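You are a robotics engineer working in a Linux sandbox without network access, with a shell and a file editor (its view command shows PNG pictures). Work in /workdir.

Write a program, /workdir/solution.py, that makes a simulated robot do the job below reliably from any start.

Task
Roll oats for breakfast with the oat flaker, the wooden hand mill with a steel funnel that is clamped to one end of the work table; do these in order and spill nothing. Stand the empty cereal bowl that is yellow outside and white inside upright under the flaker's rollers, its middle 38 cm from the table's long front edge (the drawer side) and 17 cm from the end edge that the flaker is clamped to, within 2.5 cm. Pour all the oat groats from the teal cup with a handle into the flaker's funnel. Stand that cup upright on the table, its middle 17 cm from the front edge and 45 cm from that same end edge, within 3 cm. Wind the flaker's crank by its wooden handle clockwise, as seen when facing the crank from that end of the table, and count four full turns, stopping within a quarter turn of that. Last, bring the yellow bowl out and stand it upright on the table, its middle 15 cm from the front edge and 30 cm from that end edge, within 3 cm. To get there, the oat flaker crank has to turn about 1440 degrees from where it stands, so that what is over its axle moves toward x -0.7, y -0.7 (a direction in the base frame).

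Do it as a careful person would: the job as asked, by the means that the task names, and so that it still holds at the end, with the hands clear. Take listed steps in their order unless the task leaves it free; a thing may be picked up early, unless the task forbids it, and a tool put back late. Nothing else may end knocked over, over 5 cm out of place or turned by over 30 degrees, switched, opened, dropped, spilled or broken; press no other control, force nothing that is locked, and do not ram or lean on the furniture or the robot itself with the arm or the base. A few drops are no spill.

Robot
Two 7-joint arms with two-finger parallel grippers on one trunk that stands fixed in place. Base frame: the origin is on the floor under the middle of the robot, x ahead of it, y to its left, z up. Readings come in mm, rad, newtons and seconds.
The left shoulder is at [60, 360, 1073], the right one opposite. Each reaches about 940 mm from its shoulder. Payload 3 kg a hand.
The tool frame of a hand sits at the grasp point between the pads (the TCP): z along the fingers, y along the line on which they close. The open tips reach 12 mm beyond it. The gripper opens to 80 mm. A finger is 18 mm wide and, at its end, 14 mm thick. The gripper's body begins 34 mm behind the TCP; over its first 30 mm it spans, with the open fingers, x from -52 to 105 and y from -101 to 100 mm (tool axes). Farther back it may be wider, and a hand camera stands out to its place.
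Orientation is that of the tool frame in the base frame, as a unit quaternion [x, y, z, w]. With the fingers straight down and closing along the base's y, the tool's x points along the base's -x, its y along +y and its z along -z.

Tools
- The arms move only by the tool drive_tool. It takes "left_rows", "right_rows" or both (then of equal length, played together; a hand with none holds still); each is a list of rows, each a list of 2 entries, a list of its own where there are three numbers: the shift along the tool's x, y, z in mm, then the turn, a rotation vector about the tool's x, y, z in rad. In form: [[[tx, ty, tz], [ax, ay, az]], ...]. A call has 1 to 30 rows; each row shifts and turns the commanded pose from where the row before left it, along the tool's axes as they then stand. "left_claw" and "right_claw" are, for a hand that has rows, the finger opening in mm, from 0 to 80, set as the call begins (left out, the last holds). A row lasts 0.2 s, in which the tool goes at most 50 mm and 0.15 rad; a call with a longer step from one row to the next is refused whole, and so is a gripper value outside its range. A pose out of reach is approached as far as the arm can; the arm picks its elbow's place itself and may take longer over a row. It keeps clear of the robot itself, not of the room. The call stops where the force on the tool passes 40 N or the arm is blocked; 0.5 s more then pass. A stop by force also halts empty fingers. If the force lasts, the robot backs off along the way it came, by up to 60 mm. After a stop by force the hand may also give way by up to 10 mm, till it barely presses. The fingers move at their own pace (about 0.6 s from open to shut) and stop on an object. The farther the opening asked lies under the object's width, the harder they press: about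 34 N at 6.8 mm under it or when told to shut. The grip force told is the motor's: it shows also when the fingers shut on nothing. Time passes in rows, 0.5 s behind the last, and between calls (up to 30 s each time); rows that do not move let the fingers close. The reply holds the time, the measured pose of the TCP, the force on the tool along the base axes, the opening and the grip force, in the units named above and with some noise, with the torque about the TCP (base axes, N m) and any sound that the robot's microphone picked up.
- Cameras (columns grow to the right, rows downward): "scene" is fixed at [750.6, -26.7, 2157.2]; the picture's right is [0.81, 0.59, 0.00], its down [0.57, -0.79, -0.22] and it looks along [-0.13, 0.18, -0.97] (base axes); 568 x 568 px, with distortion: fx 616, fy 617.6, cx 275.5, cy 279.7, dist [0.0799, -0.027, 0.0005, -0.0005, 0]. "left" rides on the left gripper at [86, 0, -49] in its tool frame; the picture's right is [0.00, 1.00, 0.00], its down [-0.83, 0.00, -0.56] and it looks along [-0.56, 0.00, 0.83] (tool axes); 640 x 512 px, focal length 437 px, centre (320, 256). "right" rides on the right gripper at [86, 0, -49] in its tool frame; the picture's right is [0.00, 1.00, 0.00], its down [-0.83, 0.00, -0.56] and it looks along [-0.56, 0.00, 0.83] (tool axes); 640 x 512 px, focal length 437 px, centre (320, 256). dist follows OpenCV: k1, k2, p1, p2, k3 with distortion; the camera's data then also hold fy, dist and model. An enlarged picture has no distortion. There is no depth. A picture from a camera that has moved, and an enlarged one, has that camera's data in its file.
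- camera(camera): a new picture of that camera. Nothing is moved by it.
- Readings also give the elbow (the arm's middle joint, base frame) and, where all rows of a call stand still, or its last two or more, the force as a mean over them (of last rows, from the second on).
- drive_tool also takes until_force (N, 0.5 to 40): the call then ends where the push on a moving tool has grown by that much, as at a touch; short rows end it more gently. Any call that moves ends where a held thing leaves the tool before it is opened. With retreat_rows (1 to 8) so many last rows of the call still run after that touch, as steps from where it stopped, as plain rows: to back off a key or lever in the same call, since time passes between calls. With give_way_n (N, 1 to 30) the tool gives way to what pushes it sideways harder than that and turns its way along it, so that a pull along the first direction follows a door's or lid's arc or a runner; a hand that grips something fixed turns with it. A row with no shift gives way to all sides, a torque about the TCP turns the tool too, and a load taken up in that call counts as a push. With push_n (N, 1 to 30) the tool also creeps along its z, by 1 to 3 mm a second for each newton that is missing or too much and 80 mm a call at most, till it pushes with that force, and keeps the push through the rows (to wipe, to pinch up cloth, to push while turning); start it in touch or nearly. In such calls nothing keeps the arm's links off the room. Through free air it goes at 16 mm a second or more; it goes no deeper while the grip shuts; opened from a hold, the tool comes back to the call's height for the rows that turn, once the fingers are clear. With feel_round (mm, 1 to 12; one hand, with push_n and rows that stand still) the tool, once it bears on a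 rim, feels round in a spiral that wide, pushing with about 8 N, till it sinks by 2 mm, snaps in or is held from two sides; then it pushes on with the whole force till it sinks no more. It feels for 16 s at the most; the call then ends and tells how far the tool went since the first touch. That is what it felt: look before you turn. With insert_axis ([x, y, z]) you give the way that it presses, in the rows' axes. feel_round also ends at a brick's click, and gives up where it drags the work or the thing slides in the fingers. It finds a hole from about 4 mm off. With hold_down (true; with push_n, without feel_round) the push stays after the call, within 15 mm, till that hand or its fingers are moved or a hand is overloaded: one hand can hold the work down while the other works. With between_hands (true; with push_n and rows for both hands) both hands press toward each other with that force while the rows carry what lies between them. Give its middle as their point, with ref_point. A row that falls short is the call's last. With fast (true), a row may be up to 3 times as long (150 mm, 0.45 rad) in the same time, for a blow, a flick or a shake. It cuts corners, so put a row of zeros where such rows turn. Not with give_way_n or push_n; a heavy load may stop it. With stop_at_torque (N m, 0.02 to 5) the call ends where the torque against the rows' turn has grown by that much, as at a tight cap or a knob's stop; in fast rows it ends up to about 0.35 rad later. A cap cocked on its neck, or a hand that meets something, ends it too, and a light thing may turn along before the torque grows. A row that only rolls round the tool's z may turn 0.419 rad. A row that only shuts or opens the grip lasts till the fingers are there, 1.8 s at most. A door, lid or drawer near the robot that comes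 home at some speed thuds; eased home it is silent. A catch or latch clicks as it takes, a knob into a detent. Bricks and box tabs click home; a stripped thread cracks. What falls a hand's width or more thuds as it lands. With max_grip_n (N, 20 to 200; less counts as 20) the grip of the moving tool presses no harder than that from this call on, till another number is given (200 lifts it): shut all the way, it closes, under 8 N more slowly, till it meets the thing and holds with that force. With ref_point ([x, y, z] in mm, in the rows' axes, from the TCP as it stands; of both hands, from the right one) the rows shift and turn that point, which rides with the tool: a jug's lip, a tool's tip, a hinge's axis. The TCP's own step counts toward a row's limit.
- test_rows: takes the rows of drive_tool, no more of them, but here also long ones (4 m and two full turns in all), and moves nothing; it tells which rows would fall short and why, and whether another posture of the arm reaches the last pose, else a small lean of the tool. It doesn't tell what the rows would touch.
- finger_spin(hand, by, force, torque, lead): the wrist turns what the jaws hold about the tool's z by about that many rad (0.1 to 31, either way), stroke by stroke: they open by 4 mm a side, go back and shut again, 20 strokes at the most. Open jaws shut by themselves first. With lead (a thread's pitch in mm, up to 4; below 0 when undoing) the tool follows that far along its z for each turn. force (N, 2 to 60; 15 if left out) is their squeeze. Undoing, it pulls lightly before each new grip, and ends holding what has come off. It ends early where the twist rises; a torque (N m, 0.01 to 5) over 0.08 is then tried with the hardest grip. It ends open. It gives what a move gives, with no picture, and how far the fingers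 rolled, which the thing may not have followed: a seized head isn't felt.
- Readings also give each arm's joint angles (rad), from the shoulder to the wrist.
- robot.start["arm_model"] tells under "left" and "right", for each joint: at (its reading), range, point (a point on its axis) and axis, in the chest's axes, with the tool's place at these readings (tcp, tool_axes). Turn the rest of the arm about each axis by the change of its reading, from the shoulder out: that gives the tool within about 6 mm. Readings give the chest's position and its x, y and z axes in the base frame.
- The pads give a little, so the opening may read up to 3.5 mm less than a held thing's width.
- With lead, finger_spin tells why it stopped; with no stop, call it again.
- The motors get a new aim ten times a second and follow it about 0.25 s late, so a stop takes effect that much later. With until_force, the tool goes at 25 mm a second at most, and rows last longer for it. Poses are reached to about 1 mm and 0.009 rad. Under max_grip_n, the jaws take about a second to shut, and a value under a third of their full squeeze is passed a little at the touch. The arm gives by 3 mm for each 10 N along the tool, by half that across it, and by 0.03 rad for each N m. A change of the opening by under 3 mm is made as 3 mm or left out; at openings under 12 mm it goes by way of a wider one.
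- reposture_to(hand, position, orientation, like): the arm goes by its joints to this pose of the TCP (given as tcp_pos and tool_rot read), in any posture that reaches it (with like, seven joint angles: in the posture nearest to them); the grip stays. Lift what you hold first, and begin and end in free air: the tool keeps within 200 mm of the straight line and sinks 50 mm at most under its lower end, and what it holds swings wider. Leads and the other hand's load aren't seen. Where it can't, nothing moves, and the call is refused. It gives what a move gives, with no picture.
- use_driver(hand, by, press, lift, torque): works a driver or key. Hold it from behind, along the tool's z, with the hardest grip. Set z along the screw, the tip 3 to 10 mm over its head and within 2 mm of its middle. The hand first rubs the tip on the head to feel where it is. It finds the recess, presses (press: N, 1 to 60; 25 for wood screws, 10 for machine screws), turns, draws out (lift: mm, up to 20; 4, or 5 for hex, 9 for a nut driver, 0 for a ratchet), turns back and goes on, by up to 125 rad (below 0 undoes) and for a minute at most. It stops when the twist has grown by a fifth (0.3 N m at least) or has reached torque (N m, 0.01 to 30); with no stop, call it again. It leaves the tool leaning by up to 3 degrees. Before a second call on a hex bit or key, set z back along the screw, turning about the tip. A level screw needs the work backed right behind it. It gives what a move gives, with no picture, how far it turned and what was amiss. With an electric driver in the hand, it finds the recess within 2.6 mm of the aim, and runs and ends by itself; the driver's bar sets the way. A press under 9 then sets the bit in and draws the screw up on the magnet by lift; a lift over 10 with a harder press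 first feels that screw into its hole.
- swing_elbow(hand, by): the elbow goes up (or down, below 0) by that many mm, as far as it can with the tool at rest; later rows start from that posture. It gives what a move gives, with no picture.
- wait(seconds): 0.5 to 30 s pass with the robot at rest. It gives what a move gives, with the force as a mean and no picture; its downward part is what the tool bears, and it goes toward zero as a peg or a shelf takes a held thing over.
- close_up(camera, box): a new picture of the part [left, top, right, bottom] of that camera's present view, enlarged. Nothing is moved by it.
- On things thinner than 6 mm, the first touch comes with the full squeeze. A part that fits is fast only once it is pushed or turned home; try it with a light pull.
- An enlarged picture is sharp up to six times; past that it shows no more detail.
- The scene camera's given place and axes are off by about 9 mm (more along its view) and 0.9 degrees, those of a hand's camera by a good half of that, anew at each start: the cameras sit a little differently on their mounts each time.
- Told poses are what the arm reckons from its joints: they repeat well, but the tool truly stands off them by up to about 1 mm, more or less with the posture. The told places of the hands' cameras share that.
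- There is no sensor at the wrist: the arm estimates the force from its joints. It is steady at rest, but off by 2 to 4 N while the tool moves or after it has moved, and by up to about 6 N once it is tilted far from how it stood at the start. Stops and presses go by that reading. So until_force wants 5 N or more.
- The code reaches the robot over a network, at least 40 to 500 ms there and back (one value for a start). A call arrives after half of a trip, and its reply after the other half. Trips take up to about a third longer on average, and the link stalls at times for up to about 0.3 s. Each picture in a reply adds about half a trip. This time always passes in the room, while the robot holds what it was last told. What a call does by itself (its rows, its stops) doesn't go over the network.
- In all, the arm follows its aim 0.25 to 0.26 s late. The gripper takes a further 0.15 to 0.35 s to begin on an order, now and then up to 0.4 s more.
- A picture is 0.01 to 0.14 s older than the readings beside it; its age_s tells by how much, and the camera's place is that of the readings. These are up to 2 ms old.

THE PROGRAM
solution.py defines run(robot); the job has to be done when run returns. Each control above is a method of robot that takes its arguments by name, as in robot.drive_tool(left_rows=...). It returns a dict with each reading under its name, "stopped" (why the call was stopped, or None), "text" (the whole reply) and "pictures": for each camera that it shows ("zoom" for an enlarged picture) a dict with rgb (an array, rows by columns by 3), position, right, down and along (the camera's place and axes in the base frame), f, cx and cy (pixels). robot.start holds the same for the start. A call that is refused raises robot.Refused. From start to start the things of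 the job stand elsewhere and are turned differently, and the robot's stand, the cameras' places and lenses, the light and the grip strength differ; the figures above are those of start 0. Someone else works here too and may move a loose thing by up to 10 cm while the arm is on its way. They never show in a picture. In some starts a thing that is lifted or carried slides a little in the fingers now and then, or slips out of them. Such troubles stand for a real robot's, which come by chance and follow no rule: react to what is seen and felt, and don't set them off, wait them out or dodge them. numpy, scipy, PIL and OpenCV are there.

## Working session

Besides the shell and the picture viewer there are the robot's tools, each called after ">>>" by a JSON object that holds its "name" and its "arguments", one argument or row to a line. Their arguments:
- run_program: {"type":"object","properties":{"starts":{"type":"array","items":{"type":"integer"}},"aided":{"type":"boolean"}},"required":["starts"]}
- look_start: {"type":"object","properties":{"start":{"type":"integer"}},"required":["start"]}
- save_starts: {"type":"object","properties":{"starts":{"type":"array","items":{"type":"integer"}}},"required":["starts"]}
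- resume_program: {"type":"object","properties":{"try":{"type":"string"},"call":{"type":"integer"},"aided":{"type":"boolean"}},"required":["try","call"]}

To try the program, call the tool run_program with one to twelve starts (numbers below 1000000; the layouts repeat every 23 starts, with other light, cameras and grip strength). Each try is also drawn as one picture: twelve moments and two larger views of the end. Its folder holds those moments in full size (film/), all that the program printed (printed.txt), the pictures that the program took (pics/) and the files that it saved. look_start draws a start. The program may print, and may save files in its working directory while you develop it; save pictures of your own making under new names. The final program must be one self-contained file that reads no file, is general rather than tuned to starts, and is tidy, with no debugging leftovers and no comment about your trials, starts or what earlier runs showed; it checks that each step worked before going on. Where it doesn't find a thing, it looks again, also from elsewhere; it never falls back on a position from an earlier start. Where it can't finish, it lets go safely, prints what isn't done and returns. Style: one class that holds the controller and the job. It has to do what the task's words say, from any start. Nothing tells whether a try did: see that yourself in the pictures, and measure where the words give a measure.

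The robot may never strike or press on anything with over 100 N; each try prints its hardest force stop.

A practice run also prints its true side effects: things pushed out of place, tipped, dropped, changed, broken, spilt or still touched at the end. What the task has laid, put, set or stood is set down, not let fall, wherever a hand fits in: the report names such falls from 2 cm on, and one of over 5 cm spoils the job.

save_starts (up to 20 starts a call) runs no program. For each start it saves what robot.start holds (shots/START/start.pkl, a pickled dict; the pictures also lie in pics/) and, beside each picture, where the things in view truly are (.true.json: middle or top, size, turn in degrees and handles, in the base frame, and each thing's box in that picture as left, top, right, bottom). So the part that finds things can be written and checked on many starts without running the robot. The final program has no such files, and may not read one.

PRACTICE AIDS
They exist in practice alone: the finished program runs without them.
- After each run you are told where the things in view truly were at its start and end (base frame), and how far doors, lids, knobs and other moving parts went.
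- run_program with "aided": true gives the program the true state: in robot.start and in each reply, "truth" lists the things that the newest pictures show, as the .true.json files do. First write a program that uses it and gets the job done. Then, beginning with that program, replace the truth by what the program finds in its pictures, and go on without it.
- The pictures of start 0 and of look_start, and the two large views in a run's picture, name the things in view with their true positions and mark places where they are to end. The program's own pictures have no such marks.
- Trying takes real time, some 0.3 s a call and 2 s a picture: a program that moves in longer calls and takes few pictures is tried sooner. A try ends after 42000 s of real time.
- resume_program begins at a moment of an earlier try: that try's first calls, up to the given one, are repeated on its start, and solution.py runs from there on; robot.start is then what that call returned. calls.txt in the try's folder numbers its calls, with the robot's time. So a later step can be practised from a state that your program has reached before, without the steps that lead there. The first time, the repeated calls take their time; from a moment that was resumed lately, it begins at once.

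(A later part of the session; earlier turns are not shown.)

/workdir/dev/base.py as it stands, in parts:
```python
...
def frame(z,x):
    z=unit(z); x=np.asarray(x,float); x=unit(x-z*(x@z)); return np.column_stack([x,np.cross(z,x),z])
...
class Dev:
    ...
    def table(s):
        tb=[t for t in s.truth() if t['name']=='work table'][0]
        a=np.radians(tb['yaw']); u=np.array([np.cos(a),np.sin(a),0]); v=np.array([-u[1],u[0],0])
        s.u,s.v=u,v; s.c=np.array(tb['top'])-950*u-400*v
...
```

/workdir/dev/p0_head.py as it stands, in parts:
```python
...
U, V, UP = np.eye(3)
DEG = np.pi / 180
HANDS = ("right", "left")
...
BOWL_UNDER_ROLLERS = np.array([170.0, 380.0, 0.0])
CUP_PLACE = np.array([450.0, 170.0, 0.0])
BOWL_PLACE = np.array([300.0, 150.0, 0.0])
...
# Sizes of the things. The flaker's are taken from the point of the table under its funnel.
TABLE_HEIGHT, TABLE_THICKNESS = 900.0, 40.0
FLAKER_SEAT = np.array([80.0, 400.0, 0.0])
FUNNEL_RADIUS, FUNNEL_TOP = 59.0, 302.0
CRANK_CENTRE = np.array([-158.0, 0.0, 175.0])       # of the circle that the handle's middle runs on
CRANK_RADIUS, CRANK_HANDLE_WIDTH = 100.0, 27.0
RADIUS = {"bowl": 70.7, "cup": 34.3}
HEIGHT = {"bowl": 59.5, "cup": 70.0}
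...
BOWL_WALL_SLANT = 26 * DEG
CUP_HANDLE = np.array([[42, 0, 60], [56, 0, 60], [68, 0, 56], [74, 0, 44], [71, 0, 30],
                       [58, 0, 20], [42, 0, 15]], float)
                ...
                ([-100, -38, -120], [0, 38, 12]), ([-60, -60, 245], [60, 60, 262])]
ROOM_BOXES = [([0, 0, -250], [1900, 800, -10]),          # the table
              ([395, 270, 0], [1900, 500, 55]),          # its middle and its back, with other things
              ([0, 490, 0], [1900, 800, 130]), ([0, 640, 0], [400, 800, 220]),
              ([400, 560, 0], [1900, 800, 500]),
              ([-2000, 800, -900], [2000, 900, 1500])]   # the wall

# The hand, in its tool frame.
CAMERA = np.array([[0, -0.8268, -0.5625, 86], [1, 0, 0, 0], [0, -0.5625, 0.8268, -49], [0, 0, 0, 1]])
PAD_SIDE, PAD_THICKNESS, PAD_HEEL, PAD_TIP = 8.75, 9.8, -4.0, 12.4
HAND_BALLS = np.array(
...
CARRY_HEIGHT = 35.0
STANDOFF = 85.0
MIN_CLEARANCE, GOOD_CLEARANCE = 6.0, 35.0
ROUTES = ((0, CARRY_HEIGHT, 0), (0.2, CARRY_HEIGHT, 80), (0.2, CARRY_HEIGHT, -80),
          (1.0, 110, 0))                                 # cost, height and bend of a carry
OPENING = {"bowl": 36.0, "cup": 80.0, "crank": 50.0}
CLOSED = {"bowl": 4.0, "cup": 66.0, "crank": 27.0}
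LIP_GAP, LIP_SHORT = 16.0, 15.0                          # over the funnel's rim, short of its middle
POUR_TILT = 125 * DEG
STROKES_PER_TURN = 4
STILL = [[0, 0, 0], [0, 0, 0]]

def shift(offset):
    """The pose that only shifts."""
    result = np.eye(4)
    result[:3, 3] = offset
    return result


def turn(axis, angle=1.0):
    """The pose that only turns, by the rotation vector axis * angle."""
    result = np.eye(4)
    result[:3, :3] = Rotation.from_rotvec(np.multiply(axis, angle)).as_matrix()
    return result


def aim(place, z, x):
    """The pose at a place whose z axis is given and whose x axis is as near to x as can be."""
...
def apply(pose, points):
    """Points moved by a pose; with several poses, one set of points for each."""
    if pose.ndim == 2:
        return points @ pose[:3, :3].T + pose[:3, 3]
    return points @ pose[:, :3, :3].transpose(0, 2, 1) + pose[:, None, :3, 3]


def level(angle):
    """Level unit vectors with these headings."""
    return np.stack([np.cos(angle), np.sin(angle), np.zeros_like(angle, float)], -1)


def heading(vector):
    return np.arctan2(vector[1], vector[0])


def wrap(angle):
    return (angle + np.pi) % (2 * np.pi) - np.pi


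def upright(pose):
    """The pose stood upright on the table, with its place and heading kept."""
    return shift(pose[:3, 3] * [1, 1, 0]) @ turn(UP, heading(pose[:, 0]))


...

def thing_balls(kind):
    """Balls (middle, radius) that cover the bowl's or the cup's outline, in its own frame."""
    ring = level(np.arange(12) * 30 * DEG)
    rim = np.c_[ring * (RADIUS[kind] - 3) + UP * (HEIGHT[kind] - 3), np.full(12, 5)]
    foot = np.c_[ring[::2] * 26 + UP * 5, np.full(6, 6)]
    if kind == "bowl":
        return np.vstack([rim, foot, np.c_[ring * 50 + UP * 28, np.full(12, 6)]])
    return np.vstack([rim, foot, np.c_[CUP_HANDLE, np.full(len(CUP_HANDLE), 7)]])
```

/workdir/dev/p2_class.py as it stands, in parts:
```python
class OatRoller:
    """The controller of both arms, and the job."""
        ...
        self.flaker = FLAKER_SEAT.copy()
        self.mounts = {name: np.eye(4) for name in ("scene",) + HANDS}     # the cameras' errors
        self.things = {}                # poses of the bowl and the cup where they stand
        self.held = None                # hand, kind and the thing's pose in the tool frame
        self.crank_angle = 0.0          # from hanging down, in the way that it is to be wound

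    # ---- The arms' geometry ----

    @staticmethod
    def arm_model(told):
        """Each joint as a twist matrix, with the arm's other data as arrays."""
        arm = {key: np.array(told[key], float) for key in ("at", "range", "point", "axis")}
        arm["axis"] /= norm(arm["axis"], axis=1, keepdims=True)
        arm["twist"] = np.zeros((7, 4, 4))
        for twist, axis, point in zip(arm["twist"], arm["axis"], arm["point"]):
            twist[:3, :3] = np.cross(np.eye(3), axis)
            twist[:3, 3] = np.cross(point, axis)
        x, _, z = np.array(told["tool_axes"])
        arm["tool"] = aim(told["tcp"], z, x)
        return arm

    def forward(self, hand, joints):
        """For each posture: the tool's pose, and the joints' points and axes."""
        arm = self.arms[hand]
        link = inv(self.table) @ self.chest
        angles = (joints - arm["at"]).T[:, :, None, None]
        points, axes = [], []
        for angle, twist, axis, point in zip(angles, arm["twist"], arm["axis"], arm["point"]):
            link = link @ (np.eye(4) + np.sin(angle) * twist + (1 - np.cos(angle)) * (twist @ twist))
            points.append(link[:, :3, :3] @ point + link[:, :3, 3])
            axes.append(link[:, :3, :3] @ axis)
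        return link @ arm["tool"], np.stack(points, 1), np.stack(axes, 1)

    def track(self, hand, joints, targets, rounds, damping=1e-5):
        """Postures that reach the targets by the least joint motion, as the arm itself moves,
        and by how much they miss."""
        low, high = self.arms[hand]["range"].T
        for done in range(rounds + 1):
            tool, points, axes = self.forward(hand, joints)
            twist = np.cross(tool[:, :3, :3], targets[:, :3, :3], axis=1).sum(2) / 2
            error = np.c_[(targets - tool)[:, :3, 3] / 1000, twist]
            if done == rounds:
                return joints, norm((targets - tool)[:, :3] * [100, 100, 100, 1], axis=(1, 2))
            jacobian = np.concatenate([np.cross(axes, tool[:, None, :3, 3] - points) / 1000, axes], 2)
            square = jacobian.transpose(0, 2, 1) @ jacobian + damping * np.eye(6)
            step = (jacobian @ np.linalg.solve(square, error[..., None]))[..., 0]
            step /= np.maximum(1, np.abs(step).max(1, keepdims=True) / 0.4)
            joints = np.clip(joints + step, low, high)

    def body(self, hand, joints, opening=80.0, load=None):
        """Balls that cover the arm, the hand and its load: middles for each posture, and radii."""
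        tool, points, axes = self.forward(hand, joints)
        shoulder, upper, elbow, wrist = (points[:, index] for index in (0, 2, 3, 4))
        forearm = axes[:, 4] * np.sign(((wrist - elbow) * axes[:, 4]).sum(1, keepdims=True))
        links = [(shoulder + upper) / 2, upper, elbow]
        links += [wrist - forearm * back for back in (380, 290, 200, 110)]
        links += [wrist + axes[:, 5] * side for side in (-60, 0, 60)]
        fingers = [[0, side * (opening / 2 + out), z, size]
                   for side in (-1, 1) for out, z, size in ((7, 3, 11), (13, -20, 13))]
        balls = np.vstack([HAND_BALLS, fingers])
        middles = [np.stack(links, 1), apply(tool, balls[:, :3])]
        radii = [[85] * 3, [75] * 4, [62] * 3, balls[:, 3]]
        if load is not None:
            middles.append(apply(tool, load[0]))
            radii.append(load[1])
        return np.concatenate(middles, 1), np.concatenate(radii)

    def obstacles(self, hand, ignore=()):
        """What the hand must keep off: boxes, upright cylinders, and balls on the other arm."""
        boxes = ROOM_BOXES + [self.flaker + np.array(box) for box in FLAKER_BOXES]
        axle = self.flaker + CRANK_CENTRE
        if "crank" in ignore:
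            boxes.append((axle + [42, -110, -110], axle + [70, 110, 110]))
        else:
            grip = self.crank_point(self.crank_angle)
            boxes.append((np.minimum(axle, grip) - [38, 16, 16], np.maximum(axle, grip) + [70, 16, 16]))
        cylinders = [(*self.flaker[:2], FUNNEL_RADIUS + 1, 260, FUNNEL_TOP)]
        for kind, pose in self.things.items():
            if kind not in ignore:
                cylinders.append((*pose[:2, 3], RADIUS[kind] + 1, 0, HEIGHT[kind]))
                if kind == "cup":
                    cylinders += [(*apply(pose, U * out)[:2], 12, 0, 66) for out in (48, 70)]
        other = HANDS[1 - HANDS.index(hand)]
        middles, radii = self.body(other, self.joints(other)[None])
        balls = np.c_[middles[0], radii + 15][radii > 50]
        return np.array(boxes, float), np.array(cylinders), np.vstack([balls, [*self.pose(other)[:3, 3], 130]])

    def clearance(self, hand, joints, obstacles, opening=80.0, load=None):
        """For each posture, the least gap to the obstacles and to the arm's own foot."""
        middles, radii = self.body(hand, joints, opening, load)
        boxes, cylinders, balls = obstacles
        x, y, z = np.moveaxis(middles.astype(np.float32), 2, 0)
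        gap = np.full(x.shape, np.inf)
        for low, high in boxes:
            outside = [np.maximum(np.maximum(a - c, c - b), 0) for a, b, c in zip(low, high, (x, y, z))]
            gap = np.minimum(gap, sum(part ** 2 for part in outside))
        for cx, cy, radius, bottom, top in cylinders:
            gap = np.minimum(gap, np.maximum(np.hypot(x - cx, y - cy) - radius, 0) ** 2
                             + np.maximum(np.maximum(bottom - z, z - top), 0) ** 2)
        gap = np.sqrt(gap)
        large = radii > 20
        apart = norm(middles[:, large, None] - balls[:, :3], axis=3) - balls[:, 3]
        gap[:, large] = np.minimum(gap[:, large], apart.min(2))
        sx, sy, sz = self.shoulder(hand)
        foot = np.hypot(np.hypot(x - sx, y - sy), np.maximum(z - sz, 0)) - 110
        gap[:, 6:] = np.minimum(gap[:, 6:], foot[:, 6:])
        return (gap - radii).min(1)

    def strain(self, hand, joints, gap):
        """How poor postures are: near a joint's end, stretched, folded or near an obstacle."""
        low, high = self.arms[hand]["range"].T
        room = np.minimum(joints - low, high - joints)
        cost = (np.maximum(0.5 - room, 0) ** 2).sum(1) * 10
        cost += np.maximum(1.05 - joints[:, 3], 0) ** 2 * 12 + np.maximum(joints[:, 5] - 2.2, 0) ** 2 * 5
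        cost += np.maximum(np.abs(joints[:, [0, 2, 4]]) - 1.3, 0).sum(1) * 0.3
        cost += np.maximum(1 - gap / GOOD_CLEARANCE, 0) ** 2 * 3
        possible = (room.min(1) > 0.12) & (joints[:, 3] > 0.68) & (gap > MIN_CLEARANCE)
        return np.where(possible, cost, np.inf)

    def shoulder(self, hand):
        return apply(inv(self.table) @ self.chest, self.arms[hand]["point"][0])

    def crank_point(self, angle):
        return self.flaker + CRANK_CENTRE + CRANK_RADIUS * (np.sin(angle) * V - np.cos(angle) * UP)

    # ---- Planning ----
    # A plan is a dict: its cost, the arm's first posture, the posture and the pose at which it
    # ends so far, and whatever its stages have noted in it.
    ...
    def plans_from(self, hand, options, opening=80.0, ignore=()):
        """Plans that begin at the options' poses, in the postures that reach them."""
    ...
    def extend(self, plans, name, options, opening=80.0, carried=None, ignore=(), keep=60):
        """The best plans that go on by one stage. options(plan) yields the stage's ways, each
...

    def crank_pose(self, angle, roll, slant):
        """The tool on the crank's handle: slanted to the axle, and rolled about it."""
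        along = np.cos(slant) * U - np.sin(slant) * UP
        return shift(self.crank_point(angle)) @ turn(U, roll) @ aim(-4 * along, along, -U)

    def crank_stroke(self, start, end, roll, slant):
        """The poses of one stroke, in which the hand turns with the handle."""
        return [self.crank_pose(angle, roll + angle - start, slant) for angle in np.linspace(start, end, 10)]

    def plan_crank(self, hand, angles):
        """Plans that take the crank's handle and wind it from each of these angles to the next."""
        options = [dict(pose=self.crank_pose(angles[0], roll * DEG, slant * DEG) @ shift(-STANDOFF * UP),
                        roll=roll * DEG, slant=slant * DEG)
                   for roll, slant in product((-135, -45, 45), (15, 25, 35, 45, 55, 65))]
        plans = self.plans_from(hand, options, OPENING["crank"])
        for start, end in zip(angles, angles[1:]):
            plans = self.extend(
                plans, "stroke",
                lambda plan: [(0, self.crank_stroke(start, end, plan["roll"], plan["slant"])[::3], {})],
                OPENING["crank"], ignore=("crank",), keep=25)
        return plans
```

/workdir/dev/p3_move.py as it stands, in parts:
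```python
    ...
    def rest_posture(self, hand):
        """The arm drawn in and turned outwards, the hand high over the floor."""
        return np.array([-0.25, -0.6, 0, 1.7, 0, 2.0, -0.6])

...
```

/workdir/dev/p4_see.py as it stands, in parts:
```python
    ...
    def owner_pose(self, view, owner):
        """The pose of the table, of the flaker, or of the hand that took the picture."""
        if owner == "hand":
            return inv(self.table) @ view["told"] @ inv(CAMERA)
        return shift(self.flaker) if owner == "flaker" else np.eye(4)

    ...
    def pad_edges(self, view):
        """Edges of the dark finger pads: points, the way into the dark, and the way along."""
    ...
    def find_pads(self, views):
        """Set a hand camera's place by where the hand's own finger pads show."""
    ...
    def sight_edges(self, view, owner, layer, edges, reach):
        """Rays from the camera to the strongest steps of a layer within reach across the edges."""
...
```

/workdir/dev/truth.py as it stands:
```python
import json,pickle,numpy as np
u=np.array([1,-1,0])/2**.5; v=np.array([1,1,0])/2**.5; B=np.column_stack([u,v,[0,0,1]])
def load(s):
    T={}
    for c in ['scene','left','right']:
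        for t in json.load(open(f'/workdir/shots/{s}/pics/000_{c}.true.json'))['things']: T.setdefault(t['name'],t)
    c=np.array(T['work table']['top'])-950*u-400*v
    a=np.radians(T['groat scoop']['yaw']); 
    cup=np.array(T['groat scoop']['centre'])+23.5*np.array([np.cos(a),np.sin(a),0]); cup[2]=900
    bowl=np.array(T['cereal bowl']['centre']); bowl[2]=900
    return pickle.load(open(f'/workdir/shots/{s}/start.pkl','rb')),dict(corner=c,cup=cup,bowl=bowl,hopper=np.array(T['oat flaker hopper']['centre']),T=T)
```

View /tmp/m.png

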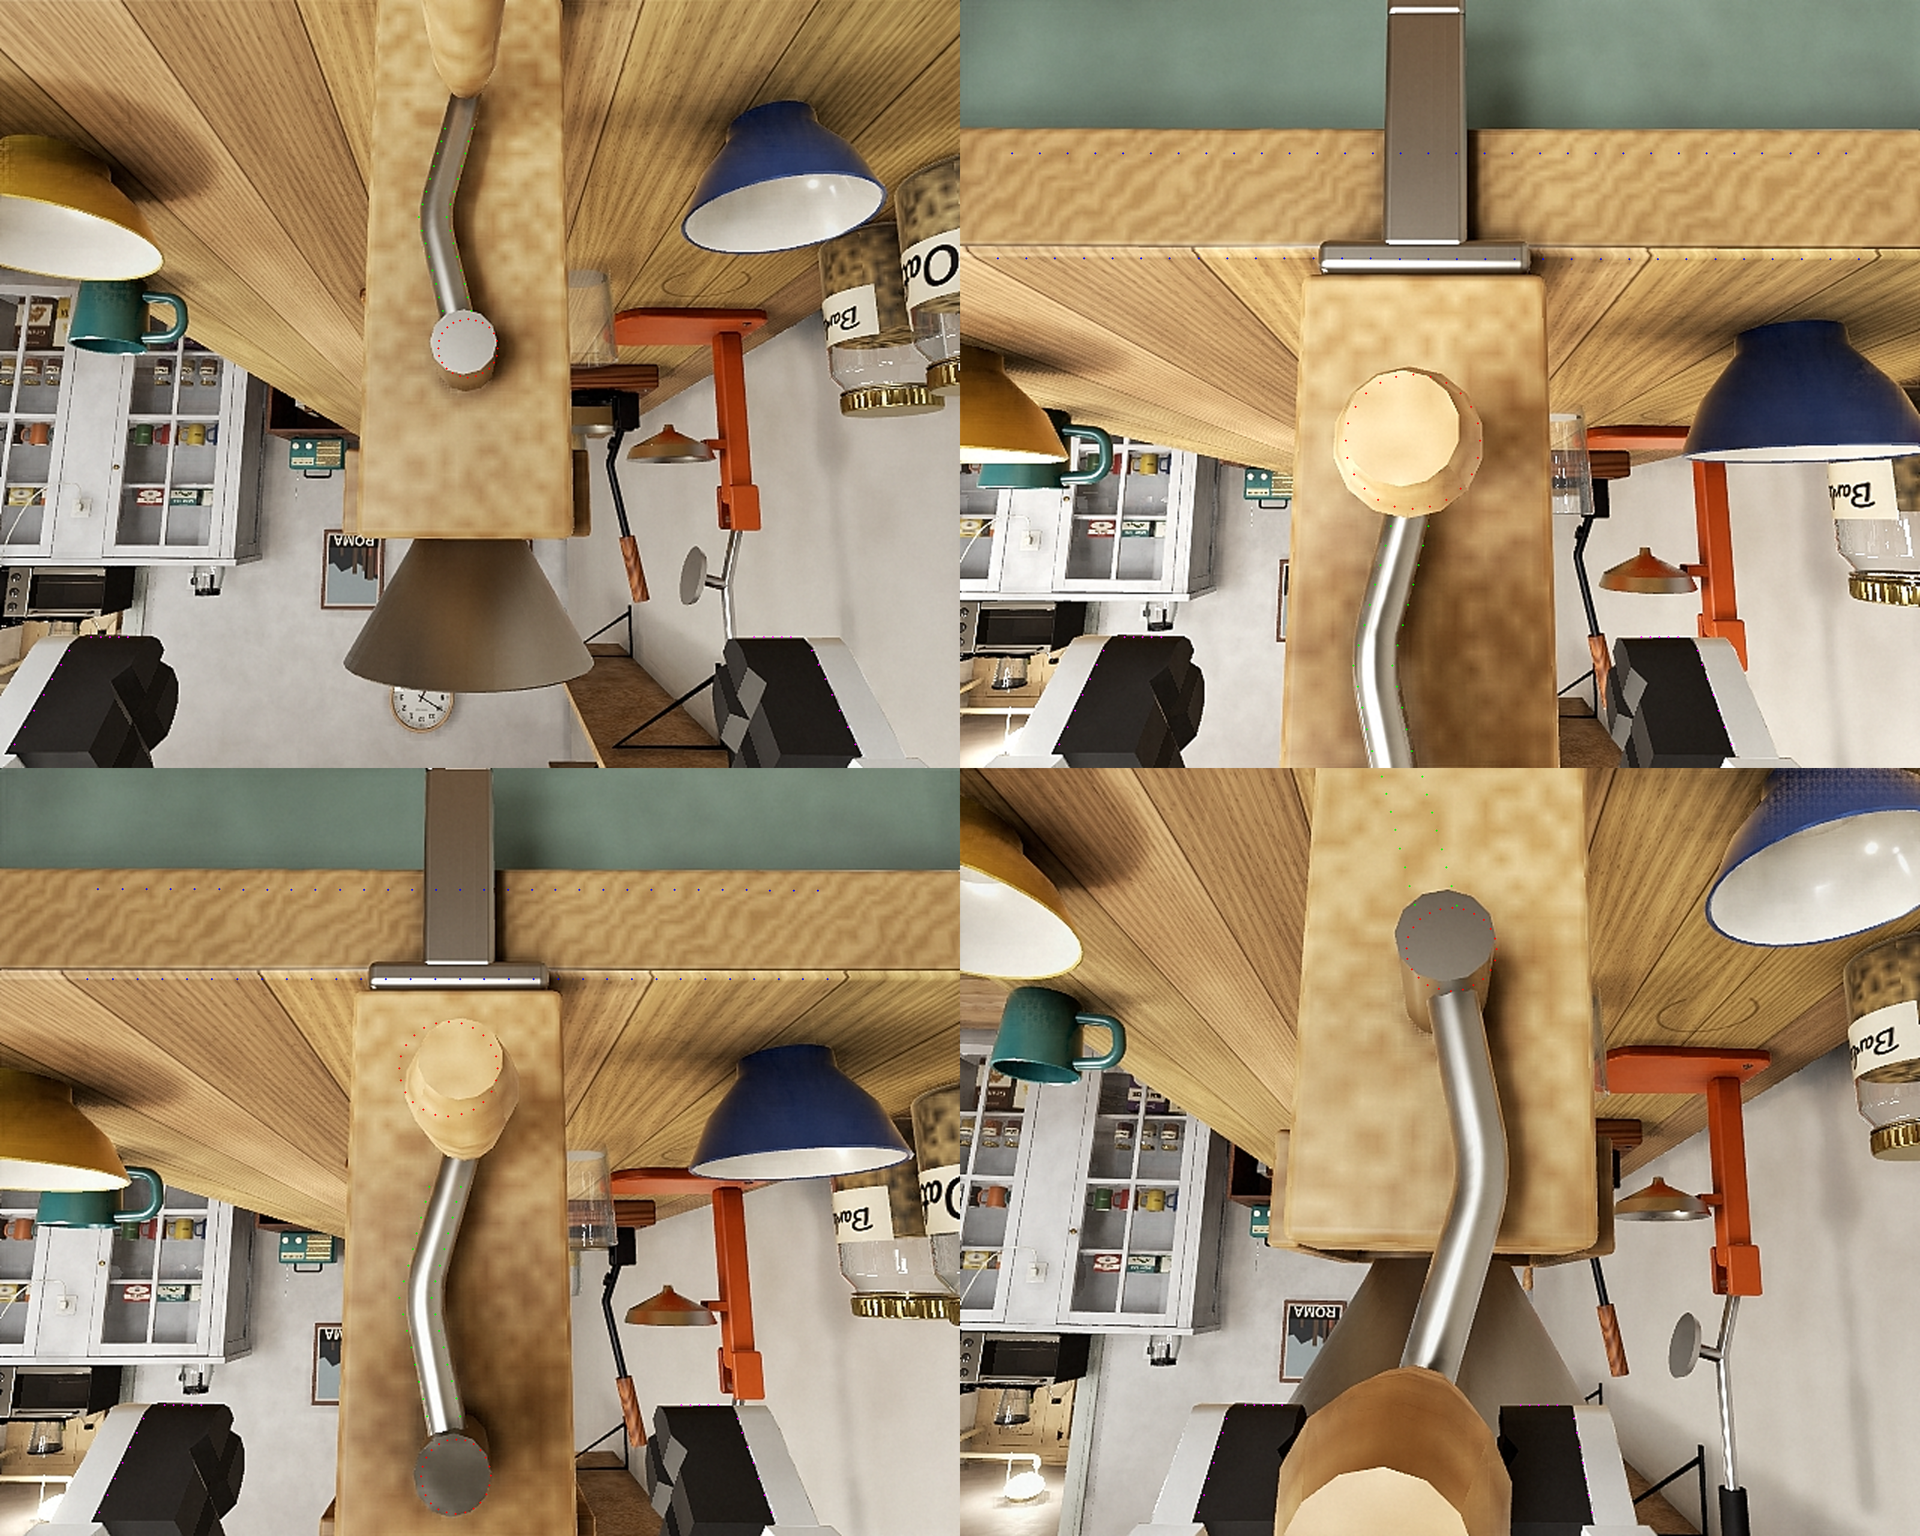

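View /tmp/m2.png

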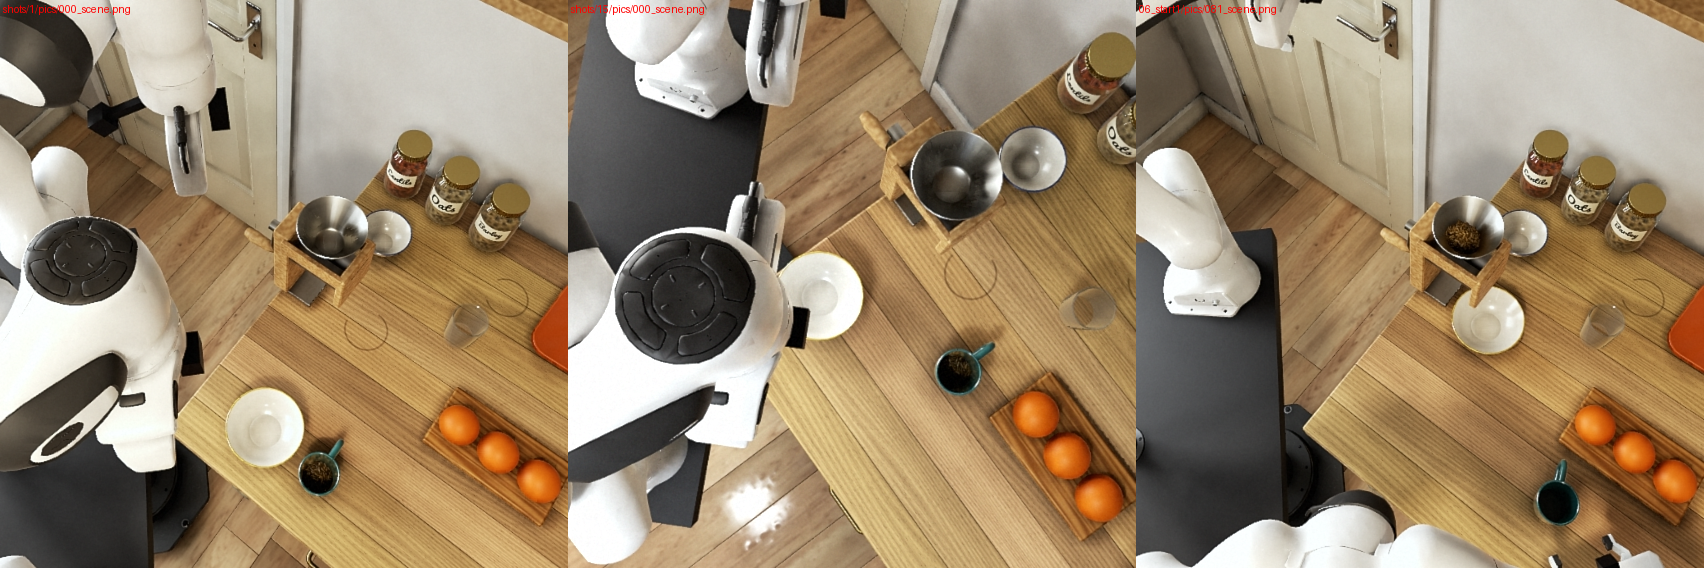

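```bash
cd /workdir; cat > dev/m3.py <<'EOF'
import sys,json; sys.path.insert(0,'/workdir/dev')
import truth as TR, numpy as np
from PIL import Image
exec(''.join(open(f'/workdir/dev/{n}.py').read() for n in('p0_head','p2_class','p3_move','p4_see')))
np.set_printoptions(suppress=True,precision=2,linewidth=220)
class Rb: pass
for s,px in((0,(214,114)),(0,(0,160)),(1,(138,229)),(1,(147,480))):
    d,t=TR.load(s); p=d['pictures']['scene']
    x=(px[0]-p['cx'])/p['f']; y=(px[1]-p['cy'])/p['fy']; k=1+p['dist'][0]*(x*x+y*y); x/=k;y/=k
    r=np.array(p['along'])+x*np.array(p['right'])+y*np.array(p['down']); c=np.array(p['position'])
    print(s,c+r*(1073-c[2])/r[2])
M=[];R=[]
for s in range(40):
    d,t=TR.load(s); r=Rb(); r.start=d; o=OatRoller(r); o.table=shift(t['corner'])@turn(UP,-45*DEG)
    for h in HANDS:
        v=o.view(h,d['pictures'][h]); q=o.find_pads([v]); M.append(o.mounts[h][:3,3])
        view,owner,points,along,rays=o.sight_edges(v,'hand','pads',o.pad_edges(v),2)
        local=inv(o.eye(v))@o.owner_pose(v,'hand'); n=np.cross(apply(local,points),along@local[:3,:3].T)
        m=(n*rays).sum(1)/norm(n,axis=1)*437
        if len(m)==32: R.append(m)
        elif s<3: print(len(m))
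M=np.array(M); print(M.mean(0),M.std(0),np.abs(M).max(0)); R=np.array(R); print(len(R)); print(np.median(R,0).reshape(2,-1)); print(R.std(0).reshape(2,-1))
print(M[:10])
EOF
python dev/m3.py
```

```text
0 [ 317.95  368.11 1073.  ]
0 [  57.21   58.32 1073.  ]
1 [ 233.01  301.21 1073.  ]
1 [ 230.54 -157.24 1073.  ]
23
24
28
[ 0.87 -1.23  0.66] [3.27 3.42 6.13] [ 8.  11.6 16.5]
57
[[-0.7  -0.69 -0.68 -0.66 -0.35 -0.65 -0.32  1.61  1.5   1.58  1.55  0.32  0.6   0.62  0.6   0.65]
 [ 0.66  0.37  0.35  0.36  0.64  0.33  0.   -3.53 -3.26 -3.5  -1.42  0.63  0.65  0.89  0.92  0.97]]
[[0.83 0.81 0.81 0.77 0.76 0.77 0.84 2.06 2.25 2.09 2.92 2.47 2.54 2.57 2.64 2.74]
 [0.92 0.92 0.93 1.1  1.48 0.9  0.96 3.   2.6  2.6  3.18 2.51 2.67 2.41 2.25 2.72]]
[[  8.   -6.3 -10. ]
 [  5.3  -4.8   5.2]
 [ -3.2  -8.5  -1.7]
 [ -0.6  -1.6   2.1]
 [  0.    2.1   3.7]
 [ -0.5  -1.5   7.5]
 [ -4.8  -3.8   6.3]
 [  2.1  -4.3 -10.8]
 [  3.7  -3.7  -1.5]
 [  4.2  -2.1  -1.1]]
```

```bash
cd /workdir; df -h /workdir | tail -1; python - <<'EOF'
import re
p='dev/p0_head.py'; s=open(p).read()
def rep(a,b):
    global s
    assert s.count(a)==1,(a,s.count(a)); s=s.replace(a,b)
rep('TABLE_HEIGHT, TABLE_THICKNESS = 900.0, 40.0','TABLE_HEIGHT, TABLE_THICKNESS = 900.0, 44.0')
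rep('CRANK_RADIUS, CRANK_HANDLE_WIDTH = 100.0, 27.0\n','''CRANK_RADIUS = 100.0
HUB_FACE, HUB_RADIUS = np.array([-125.0, 0.0, 175.0]), 11.8
''')
rep('CRANK_CENTRE = np.array([-158.0, 0.0, 175.0]) ','CRANK_CENTRE = np.array([-160.0, 0.0, 175.0]) ')
rep('''ROOM_BOXES = [([0, 0, -250], [1900, 800, -10]),          # the table
              ([395, 270, 0], [1900, 500, 55]),          # its middle and its back, with other things
              ([0, 490, 0], [1900, 800, 130]), ([0, 640, 0], [400, 800, 220]),
              ([400, 560, 0], [1900, 800, 500]),
              ([-2000, 800, -900], [2000, 900, 1500])]   # the wall
''','''TABLE_BOX = ([0, 0, -900], [1900, 800, 0])
ROOM_BOXES = [([395, 270, 0], [1900, 500, 55]),          # the table's middle and back, with other things
              ([0, 490, 0], [1900, 800, 130]), ([0, 640, 0], [400, 800, 220]),
              ([400, 560, 0], [1900, 800, 500]),
              ([-2000, 800, -900], [2000, 900, 1500]),   # the wall
              ([-2000, 745, 0], [-80, 800, 250]),        # the door's handle
              ([-2000, -2000, -900], [2000, 800, -160])]   # all that is as low as the robot's trunk
WORK_MIDDLE = np.array([300.0, 200.0, 0.0])              # of the free part of the table
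FREE_PLACES = [np.array([u, v, 0.0]) for u in (120, 210, 300) for v in (105, 195)]
''')
rep('PAD_SIDE, PAD_THICKNESS, PAD_HEEL, PAD_TIP = 8.75, 9.8, -4.0, 12.4','PAD_SIDE, PAD_THICKNESS, PAD_HEEL, PAD_TIP = 8.75, 9.8, -4.0, 12.4')
rep('STANDOFF = 85.0','STANDOFF = 100.0')
rep('''CLOSED = {"bowl": 4.0, "cup": 66.0, "crank": 27.0}
LIP_GAP, LIP_SHORT = 16.0, 15.0                          # over the funnel's rim, short of its middle
''','''WIDTH = {"bowl": 7.0, "cup": 67.0, "crank": 27.0}        # between the fingers that hold it
LIP_SHORT = 15.0                                         # of the funnel's middle
''')
rep('STROKES_PER_TURN = 4\n','''STROKE = 90 * DEG
EASY = 4.0                                               # the cost of a plan that is good enough
ATTEMPTS = 7
''')
rep('''def thing_balls(kind):''','''def spots_at(kind, place):
    """The poses in which a thing may stand with its middle at a place, each with a cost. The cup's
    middle lies a little towards its handle, which is to keep out of the bowl's way."""
    if kind == "bowl":
        return [(0, shift(place) @ turn(UP, angle * DEG)) for angle in range(0, 360, 30)]
    return [(0, shift(place) @ turn(UP, angle * DEG) @ shift(-CUP_MIDDLE)) for angle in range(-120, 121, 20)]


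def lifting_way(low, high):
    """Poses of the cup on its way from the table to a pose over the funnel, round the flaker's head."""
    away = (low - high)[:3, 3] * [1, 1, 0]
    spin = wrap(heading(high[:, 0]) - heading(low[:, 0]))
    beside = high[:3, 3] + away * min(1, 190 / max(norm(away), 1))
    return [shift(UP * max(low[2, 3], 90)) @ upright(low),
            shift(beside) @ turn(UP, heading(low[:, 0]) + 0.8 * spin), high]


def thing_balls(kind):''')
rep('''CUP_HANDLE = np''','''CUP_MIDDLE = np.array([10.0, 0.0, 0.0])              # between its axis and the middle of its outline
CUP_HANDLE = np''')
open(p,'w').write(s)

p='dev/p2_class.py'; s=open(p).read()
rep('''            boxes.append((axle + [42, -110, -110], axle + [70, 110, 110]))''','''            boxes.append((axle + [35, -110, -110], axle + [70, 110, 110]))''')
rep('''        gap = np.full(x.shape, np.inf)
        for low, high in boxes:
            outside = [np.maximum(np.maximum(a - c, c - b), 0) for a, b, c in zip(low, high, (x, y, z))]
            gap = np.minimum(gap, sum(part ** 2 for part in outside))
''','''
        def square_gap(box):
            return sum(np.maximum(np.maximum(low - at, at - high), 0) ** 2 for low, high, at in zip(*box, (x, y, z)))

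        gap = np.full(x.shape, np.inf, np.float32)
        for box in boxes:
            gap = np.minimum(gap, square_gap(box))
''')
rep('''        return (gap - radii).min(1)
''','''        own = len(radii) - (0 if load is None else len(load[1]))
        over_table = (np.sqrt(square_gap(TABLE_BOX)) - radii)[:, :own]
        return np.minimum((gap - radii).min(1), 1.5 * over_table.min(1))
''')
rep('return np.array(boxes, float), np.array(cylinders),','return np.array(boxes, np.float32), np.array(cylinders, np.float32),')
a=s.index('    @staticmethod\n    def bowl_grasps'); b=s.index('    def crank_pose')
s=s[:a]+'''    @staticmethod
    def grips(kind, to_pour=False):
        """The ways to hold a thing, each as a cost and the thing's pose in the tool frame."""
        if kind == "bowl":      # a pinch of its wall, the hand leaning along the rim to lift its camera
            for around, lean, side in product(np.arange(0, 360, 20) * DEG, (0, 20, 40), (1, -1)):
                out = level(around)
                down = -np.sin(BOWL_WALL_SLANT) * out - np.cos(BOWL_WALL_SLANT) * UP
                wall = out * (RADIUS["bowl"] - 2) + UP * HEIGHT["bowl"] + down * 15
                yield abs(lean - 20) / 100, inv(aim(wall, down, side * np.cross(UP, out)) @ turn(V, lean * DEG))
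            return
        for off, slope in product((0, 36, -36, 18, -18, 54, -54), (20, 28, 36, 45) if to_pour else (30, 45, 60, 75)):
            along = np.cos(slope * DEG) * level(off * DEG) - np.sin(slope * DEG) * UP
            depth, short = np.interp(slope, (45, 75), (15, 23)), np.interp(slope, (35, 75), (7, 4))
            grasp = aim(UP * (HEIGHT["cup"] - depth) - along * short, along, UP)
            cost = 0.5 * (off % 36 > 0)
            yield cost, inv(grasp)
            if slope > 70:
                yield cost + 0.3, inv(turn(UP, np.pi) @ grasp)

    def plan_pick(self, hand, kind, to_pour=False):
        """Plans that come up to a thing and grasp it."""
        options = [dict(cost=cost, grip=grip, pose=self.things[kind] @ inv(grip) @ shift(-STANDOFF * UP))
                   for cost, grip in self.grips(kind, to_pour)]
        return self.extend(self.plans_from(hand, options, OPENING[kind]), "approach",
                           lambda plan: [(0, [plan["pose"] @ shift(STANDOFF * UP)], {})],
                           OPENING[kind], ignore=(kind,), keep=80)

    def plan_carry(self, plans, kind, spots):
        """Plans that go on to stand the held thing at one of the spots, and to draw the hand back."""
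        def ways(plan):
            start, tool = plan["pose"] @ plan["grip"], inv(plan["grip"])
            here, facing = start[:3, 3], heading(start[:, 0])
            for cost, spot in spots:
                there, spin = spot[:3, 3], wrap(heading(spot[:, 0]) - facing)
                if here[2] > 150:
                    routes = [(0, lifting_way(spot, start)[1::-1])]
                else:
                    aside = np.cross(UP, there - here) / max(norm(there - here), 1.0)
                    lifted = shift(UP * max(here[2], CARRY_HEIGHT)) @ upright(start)
                    routes = [(extra, [lifted, shift((here + there) / 2 * [1, 1, 0] + aside * bend + UP * height)
                                       @ turn(UP, facing + spin / 2)]) for extra, height, bend in ROUTES]
                for extra, route in routes:
                    way = route + [shift(UP * CARRY_HEIGHT) @ spot, spot]
                    yield cost + extra, [pose @ tool for pose in way], dict(spot=spot)

        plans = self.extend(plans, "carry", ways, WIDTH[kind], kind)
        return self.extend(plans, "retreat", lambda plan: [(0, [plan["pose"] @ shift(-STANDOFF * UP)], {})],
                           OPENING[kind], ignore=(kind,))

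    def over_funnel(self, facing, grip):
        """The pose of the upright cup before it is tipped, a little short of the funnel's middle."""
        fingers = level(facing + heading(grip[2]))
        return shift(self.flaker - fingers * 45 + UP * (FUNNEL_TOP + 26)) @ turn(UP, facing)

    def pouring_pose(self, facing, lip, gap, tilt):
        """The cup tilted to pour over its rim at the angle lip from its handle, gap over the funnel."""
        ahead = level(facing + lip)
        height = FUNNEL_TOP + gap + HEIGHT["cup"] * max(np.cos(tilt), 0)
        return (shift(self.flaker - ahead * LIP_SHORT + UP * height) @ turn(np.cross(UP, ahead), tilt)
                @ shift(-ahead * RADIUS["cup"] - UP * HEIGHT["cup"]) @ turn(UP, facing))

    def plan_raise(self, plans):
        """Plans that go on to bring the held cup over the funnel."""
        def ways(plan):
            start = plan["pose"] @ plan["grip"]
            for spin in np.arange(-120, 121, 15) * DEG:
                high = self.over_funnel(heading(start[:, 0]) + spin, plan["grip"])
                yield 0, [pose @ inv(plan["grip"]) for pose in lifting_way(start, high)], {}

        return self.extend(plans, "raise", ways, WIDTH["cup"], "cup", keep=500)

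    def plan_tip(self, plans):
        """Plans that go on to tip the cup over the funnel, clear of its handle, and to right it."""
        def ways(plan):
            facing, tool = heading((plan["pose"] @ plan["grip"])[:, 0]), inv(plan["grip"])
            for off, gap in product((10, -10, 25, -25, 45, -45, 65, -65, 85, -85), (16, 26)):
                lip = wrap(heading(tool[:, 2]) + off * DEG)
                if abs(lip) > 50 * DEG:
                    way = [self.pouring_pose(facing, lip, gap, tilt) @ tool for tilt in np.linspace(0, POUR_TILT, 7)]
                    yield gap / 30 - 0.5, way, dict(lip=(facing, lip, gap), upright=plan["pose"])

        plans = self.extend(plans, "tip", ways, WIDTH["cup"], "cup")
        return self.extend(plans, "right", lambda plan: [(0, plan["tip"][-2::-1] + [plan["upright"]], {})],
                           WIDTH["cup"], "cup", keep=30)

    def pouring_spots(self):
        """Spots from which one of the hands can take the cup and pour, found from the pour backwards."""
        spots = {}
        for hand in HANDS:
            options = [dict(cost=cost, grip=grip, pose=self.over_funnel(facing, grip) @ inv(grip))
                       for (cost, grip), facing in product(self.grips("cup", True), np.arange(0, 360, 15) * DEG)]
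            plans = self.plan_tip(self.plans_from(hand, options, WIDTH["cup"])[:500])
            for plan in self.plan_carry(plans, "cup", self.free_spots("cup")):
                spots.setdefault(plan["spot"].tobytes(), (plan["cost"], plan["spot"]))
        return sorted(spots.values(), key=lambda spot: spot[0])[:12]

    def free_spots(self, kind, cost=0.0, shun=()):
        """Spots on the free part of the table, off the places to shun."""
        return [(cost + norm(place - FREE_PLACES[-1]) / 500, shift(place) @ turn(UP, angle * DEG))
                for place in FREE_PLACES if all(norm(place - other) > reach for other, reach in shun)
                for angle in range(0, 360, 30 if kind == "cup" else 60)]

    def best_plan(self, planner):
        """The best plan of either hand, or None. planner(hand) gives that hand's plans."""
        plans = []
        for hand in HANDS:
            plans += planner(hand)[:1]
            if plans and plans[0]["cost"] < EASY:
                break
        return min(plans, key=lambda plan: plan["cost"], default=None)

'''+s[b:]
rep('(15, 25, 35, 45, 55, 65))]','(35, 45, 55, 65))]')
open(p,'w').write(s)
EOF
cat > dev/off1.py <<'EOF'
import sys,time; sys.path.insert(0,'/workdir/dev')
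import truth as TR, numpy as np
src=''.join(open(f'/workdir/dev/{n}.py').read() for n in('p0_head','p2_class','p3_move'))
exec(src)
np.set_printoptions(suppress=True,precision=2,linewidth=200)
class Rb: pass
def mk(s):
    d,t=TR.load(s); r=Rb(); r.start=d; o=OatRoller(r)
    o.table=shift(t['corner'])@turn(UP,-45*DEG)
    Ti=inv(o.table)
    o.things={'bowl':shift(apply(Ti,t['bowl'])),'cup':shift(apply(Ti,t['cup']))@turn(UP,90*DEG)}
    for h in HANDS:
        q=o.rest_posture(h); o.state[h+'_joint angles']=q; P=o.table@o.forward(h,q[None])[0][0]
        o.state[h+'_tcp_pos']=P[:3,3]; o.state[h+'_tool_rot']=Rotation.from_matrix(P[:3,:3]).as_quat()
    return o
def c(p): return '%5.2f'%p[0]['cost'] if p else '  -  '
def sp(P): return '(%d,%d,%d)'%(P[0,3],P[1,3],round(heading(P[:,0])/DEG))
if __name__=='__main__':
  for s in map(int,sys.argv[1:]):
    o=mk(s); t0=time.time(); out=f'{s:2d} '+sp(o.things['bowl'])+sp(o.things['cup'])
    T=lambda:' %.0fs'%(time.time()-t0)
    p=o.plan_carry(o.plan_pick('right','bowl'),'bowl',spots_at('bowl',BOWL_UNDER_ROLLERS)); out+=' bowl '+c(p)+T()
    o.things['bowl']=shift(BOWL_UNDER_ROLLERS)
    ends=spots_at('cup',CUP_PLACE)+o.free_spots('cup',1.5)
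    for h in HANDS:
        p=o.plan_tip(o.plan_raise(o.plan_pick(h,'cup',True))); out+=f' | pour {h} '+c(p)
        p=o.plan_carry(p,'cup',ends); out+=' '+c(p)+(sp(p[0]['spot']) if p else '')+T()
    spots=o.pouring_spots(); out+=' | stage '+' '.join('%.1f'%a+sp(b) for a,b in spots[:2])+T()
    p=o.plan_carry(o.plan_pick('right','cup'),'cup',spots); out+=' '+c(p)
    if p:
        o.things['cup']=p[0]['spot']; out+=sp(p[0]['spot'])
        p=o.best_plan(lambda h:o.plan_carry(o.plan_tip(o.plan_raise(o.plan_pick(h,'cup',True))),'cup',ends))
        if p:
            out+=f" {p['hand']} "+c([p])+sp(p['spot']); o.things['cup']=p['spot']
            out+=' fin '+c(o.plan_carry(o.plan_pick('right','cup'),'cup',spots_at('cup',CUP_PLACE)))+T()
    o.things['cup']=shift(CUP_PLACE)@turn(UP,90*DEG)
    p=o.plan_crank('left',np.arange(17)*90*DEG); out+=' | crank '+c(p)+(' %d %d'%(round(p[0]['roll']/DEG),round(p[0]['slant']/DEG)) if p else '')+T()
    p=o.plan_carry(o.plan_pick('right','bowl'),'bowl',spots_at('bowl',BOWL_PLACE)); out+=' | out '+c(p)+T()
    print(out,flush=True)
EOF
export OMP_NUM_THREADS=1; (timeout 560 python dev/off1.py 0 4 20 > /tmp/o1.txt 2>&1 &) ; timeout 560 python dev/off1.py 1 15 22; sleep 5; cat /tmp/o1.txt
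```

```text
/dev/vda        252G  1.7G   80G   3% /
 1 (158,108,0)(284,98,90) bowl  2.85 2s | pour right  2.62  3.03(455,161,120) 6s | pour left  2.88  3.33(451,160,100) 11s | stage 2.3(300,195,60) 2.3(300,195,0) 21s  2.76(300,195,60) right  3.08(445,161,60) fin  0.19 30s | crank 15.37 -135 45 30s | out  0.70 31s
15 (78,168,0)(307,272,90) bowl  1.55 2s | pour right  5.08  5.42(455,161,120) 6s | pour left  4.65  5.27(445,161,60) 10s | stage 2.2(300,195,0) 2.3(210,195,30) 20s  2.75(300,195,90) right  2.63(451,160,100) fin  0.23 30s | crank   -   30s | out  0.69 31s
22 (237,158,0)(291,288,90) bowl  1.90 2s | pour right  6.49  6.85(448,160,80) 4s | pour left  7.64  9.65(300,195,90) 5s | stage 2.3(300,195,0) 2.4(300,195,60) 15s  2.90(300,195,0) left  4.42(300,195,30) fin  0.22 27s | crank  9.58 -135 45 27s | out  0.70 28s
 0 (147,116,0)(380,27,90) bowl  1.25 2s | pour right   -     -   3s | pour left  7.67 10.89(120,105,90) 5s | stage 2.2(300,195,30) 2.4(300,105,30) 10s  2.57(300,195,30) left  3.47(440,170,0) fin  0.20 18s | crank  8.08 -135 35 19s | out  2.57 19s
 4 (143,188,0)(451,90,90) bowl  2.01 2s | pour right  5.49  6.23(451,160,100) 4s | pour left   -     -   4s | stage 2.9(210,195,0) 3.0(120,195,30) 13s  3.34(210,195,0) left  5.02(210,195,30) fin  0.24 21s | crank  7.76 -135 45 22s | out  0.75 22s
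20 (223,111,0)(534,92,90) bowl  0.65 2s | pour right  7.10  7.71(448,160,80) 3s | pour left   -     -   3s | stage 5.2(300,195,60) 5.3(300,105,30) 11s  5.57(300,195,60) left  3.79(440,166,20) fin  0.19 22s | crank  7.87 -135 35 23s | out  0.77 23s
```

```bash
cd /workdir; cat > dev/off4.py <<'EOF'
import sys; sys.path.insert(0,'/workdir/dev')
from off1 import *
for s in map(int,sys.argv[1:]):
    o=mk(s); o.things={'bowl':shift(BOWL_UNDER_ROLLERS),'cup':shift(CUP_PLACE)}
    print(s,'shoulder',o.shoulder('left'),o.shoulder('right'))
    for hand in HANDS:
      for n in (4,6):
        angles=np.arange(4*n+1)*360/n*DEG; res=[]
        for roll,slant in product(range(-180,180,15),(25,35,45,55,65,75)):
            plans=o.plans_from(hand,[dict(pose=o.crank_pose(0,roll*DEG,slant*DEG)@shift(-STANDOFF*UP))],50)
            for k,(a,b) in enumerate(zip(angles,angles[1:])):
                plans=o.extend(plans,'stroke',lambda p:[(0,o.crank_stroke(a,b,roll*DEG,slant*DEG)[::3],{})],50,ignore=('crank',))
            if plans: res.append((round(plans[0]['cost']*4/n,1),roll,slant))
        print('  ',hand,n,[(float(a),b,c) for a,b,c in sorted(res)[:10]],flush=True)
EOF
export OMP_NUM_THREADS=1; (timeout 560 python dev/off4.py 1 > /tmp/o1.txt 2>&1 &) ; timeout 560 python dev/off4.py 15; sleep 20; cat /tmp/o1.txt
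```

```text
15 shoulder [-412.03  266.92  172.9 ] [  97.09 -242.19  172.9 ]
   right 4 [(12.5, 60, 45), (13.0, 60, 35), (15.4, 75, 45), (17.7, 45, 35), (19.8, 45, 45), (22.2, 60, 55)]
   right 6 [(10.5, 90, 35), (10.7, 60, 35), (10.7, 90, 45), (10.9, 75, 45), (11.1, 60, 45), (11.3, 75, 35), (13.5, 105, 45), (15.8, 45, 35), (17.4, 90, 55), (18.1, 75, 55)]
   left 4 []
   left 6 []
1 shoulder [-412.02  166.68  172.9 ] [  97.2  -342.33  172.9 ]
   right 4 []
   right 6 [(13.6, 60, 45), (19.9, 60, 55), (19.9, 75, 55)]
   left 4 [(15.4, -135, 45), (17.3, -120, 45), (28.3, -120, 55), (28.9, -90, 55)]
   left 6 [(10.8, -120, 45), (11.7, -135, 45), (12.2, -105, 45), (15.0, -90, 45), (16.6, -90, 55), (16.7, -120, 35), (17.0, -120, 55), (17.4, -105, 55), (20.1, -75, 55), (37.2, -75, 65)]
```

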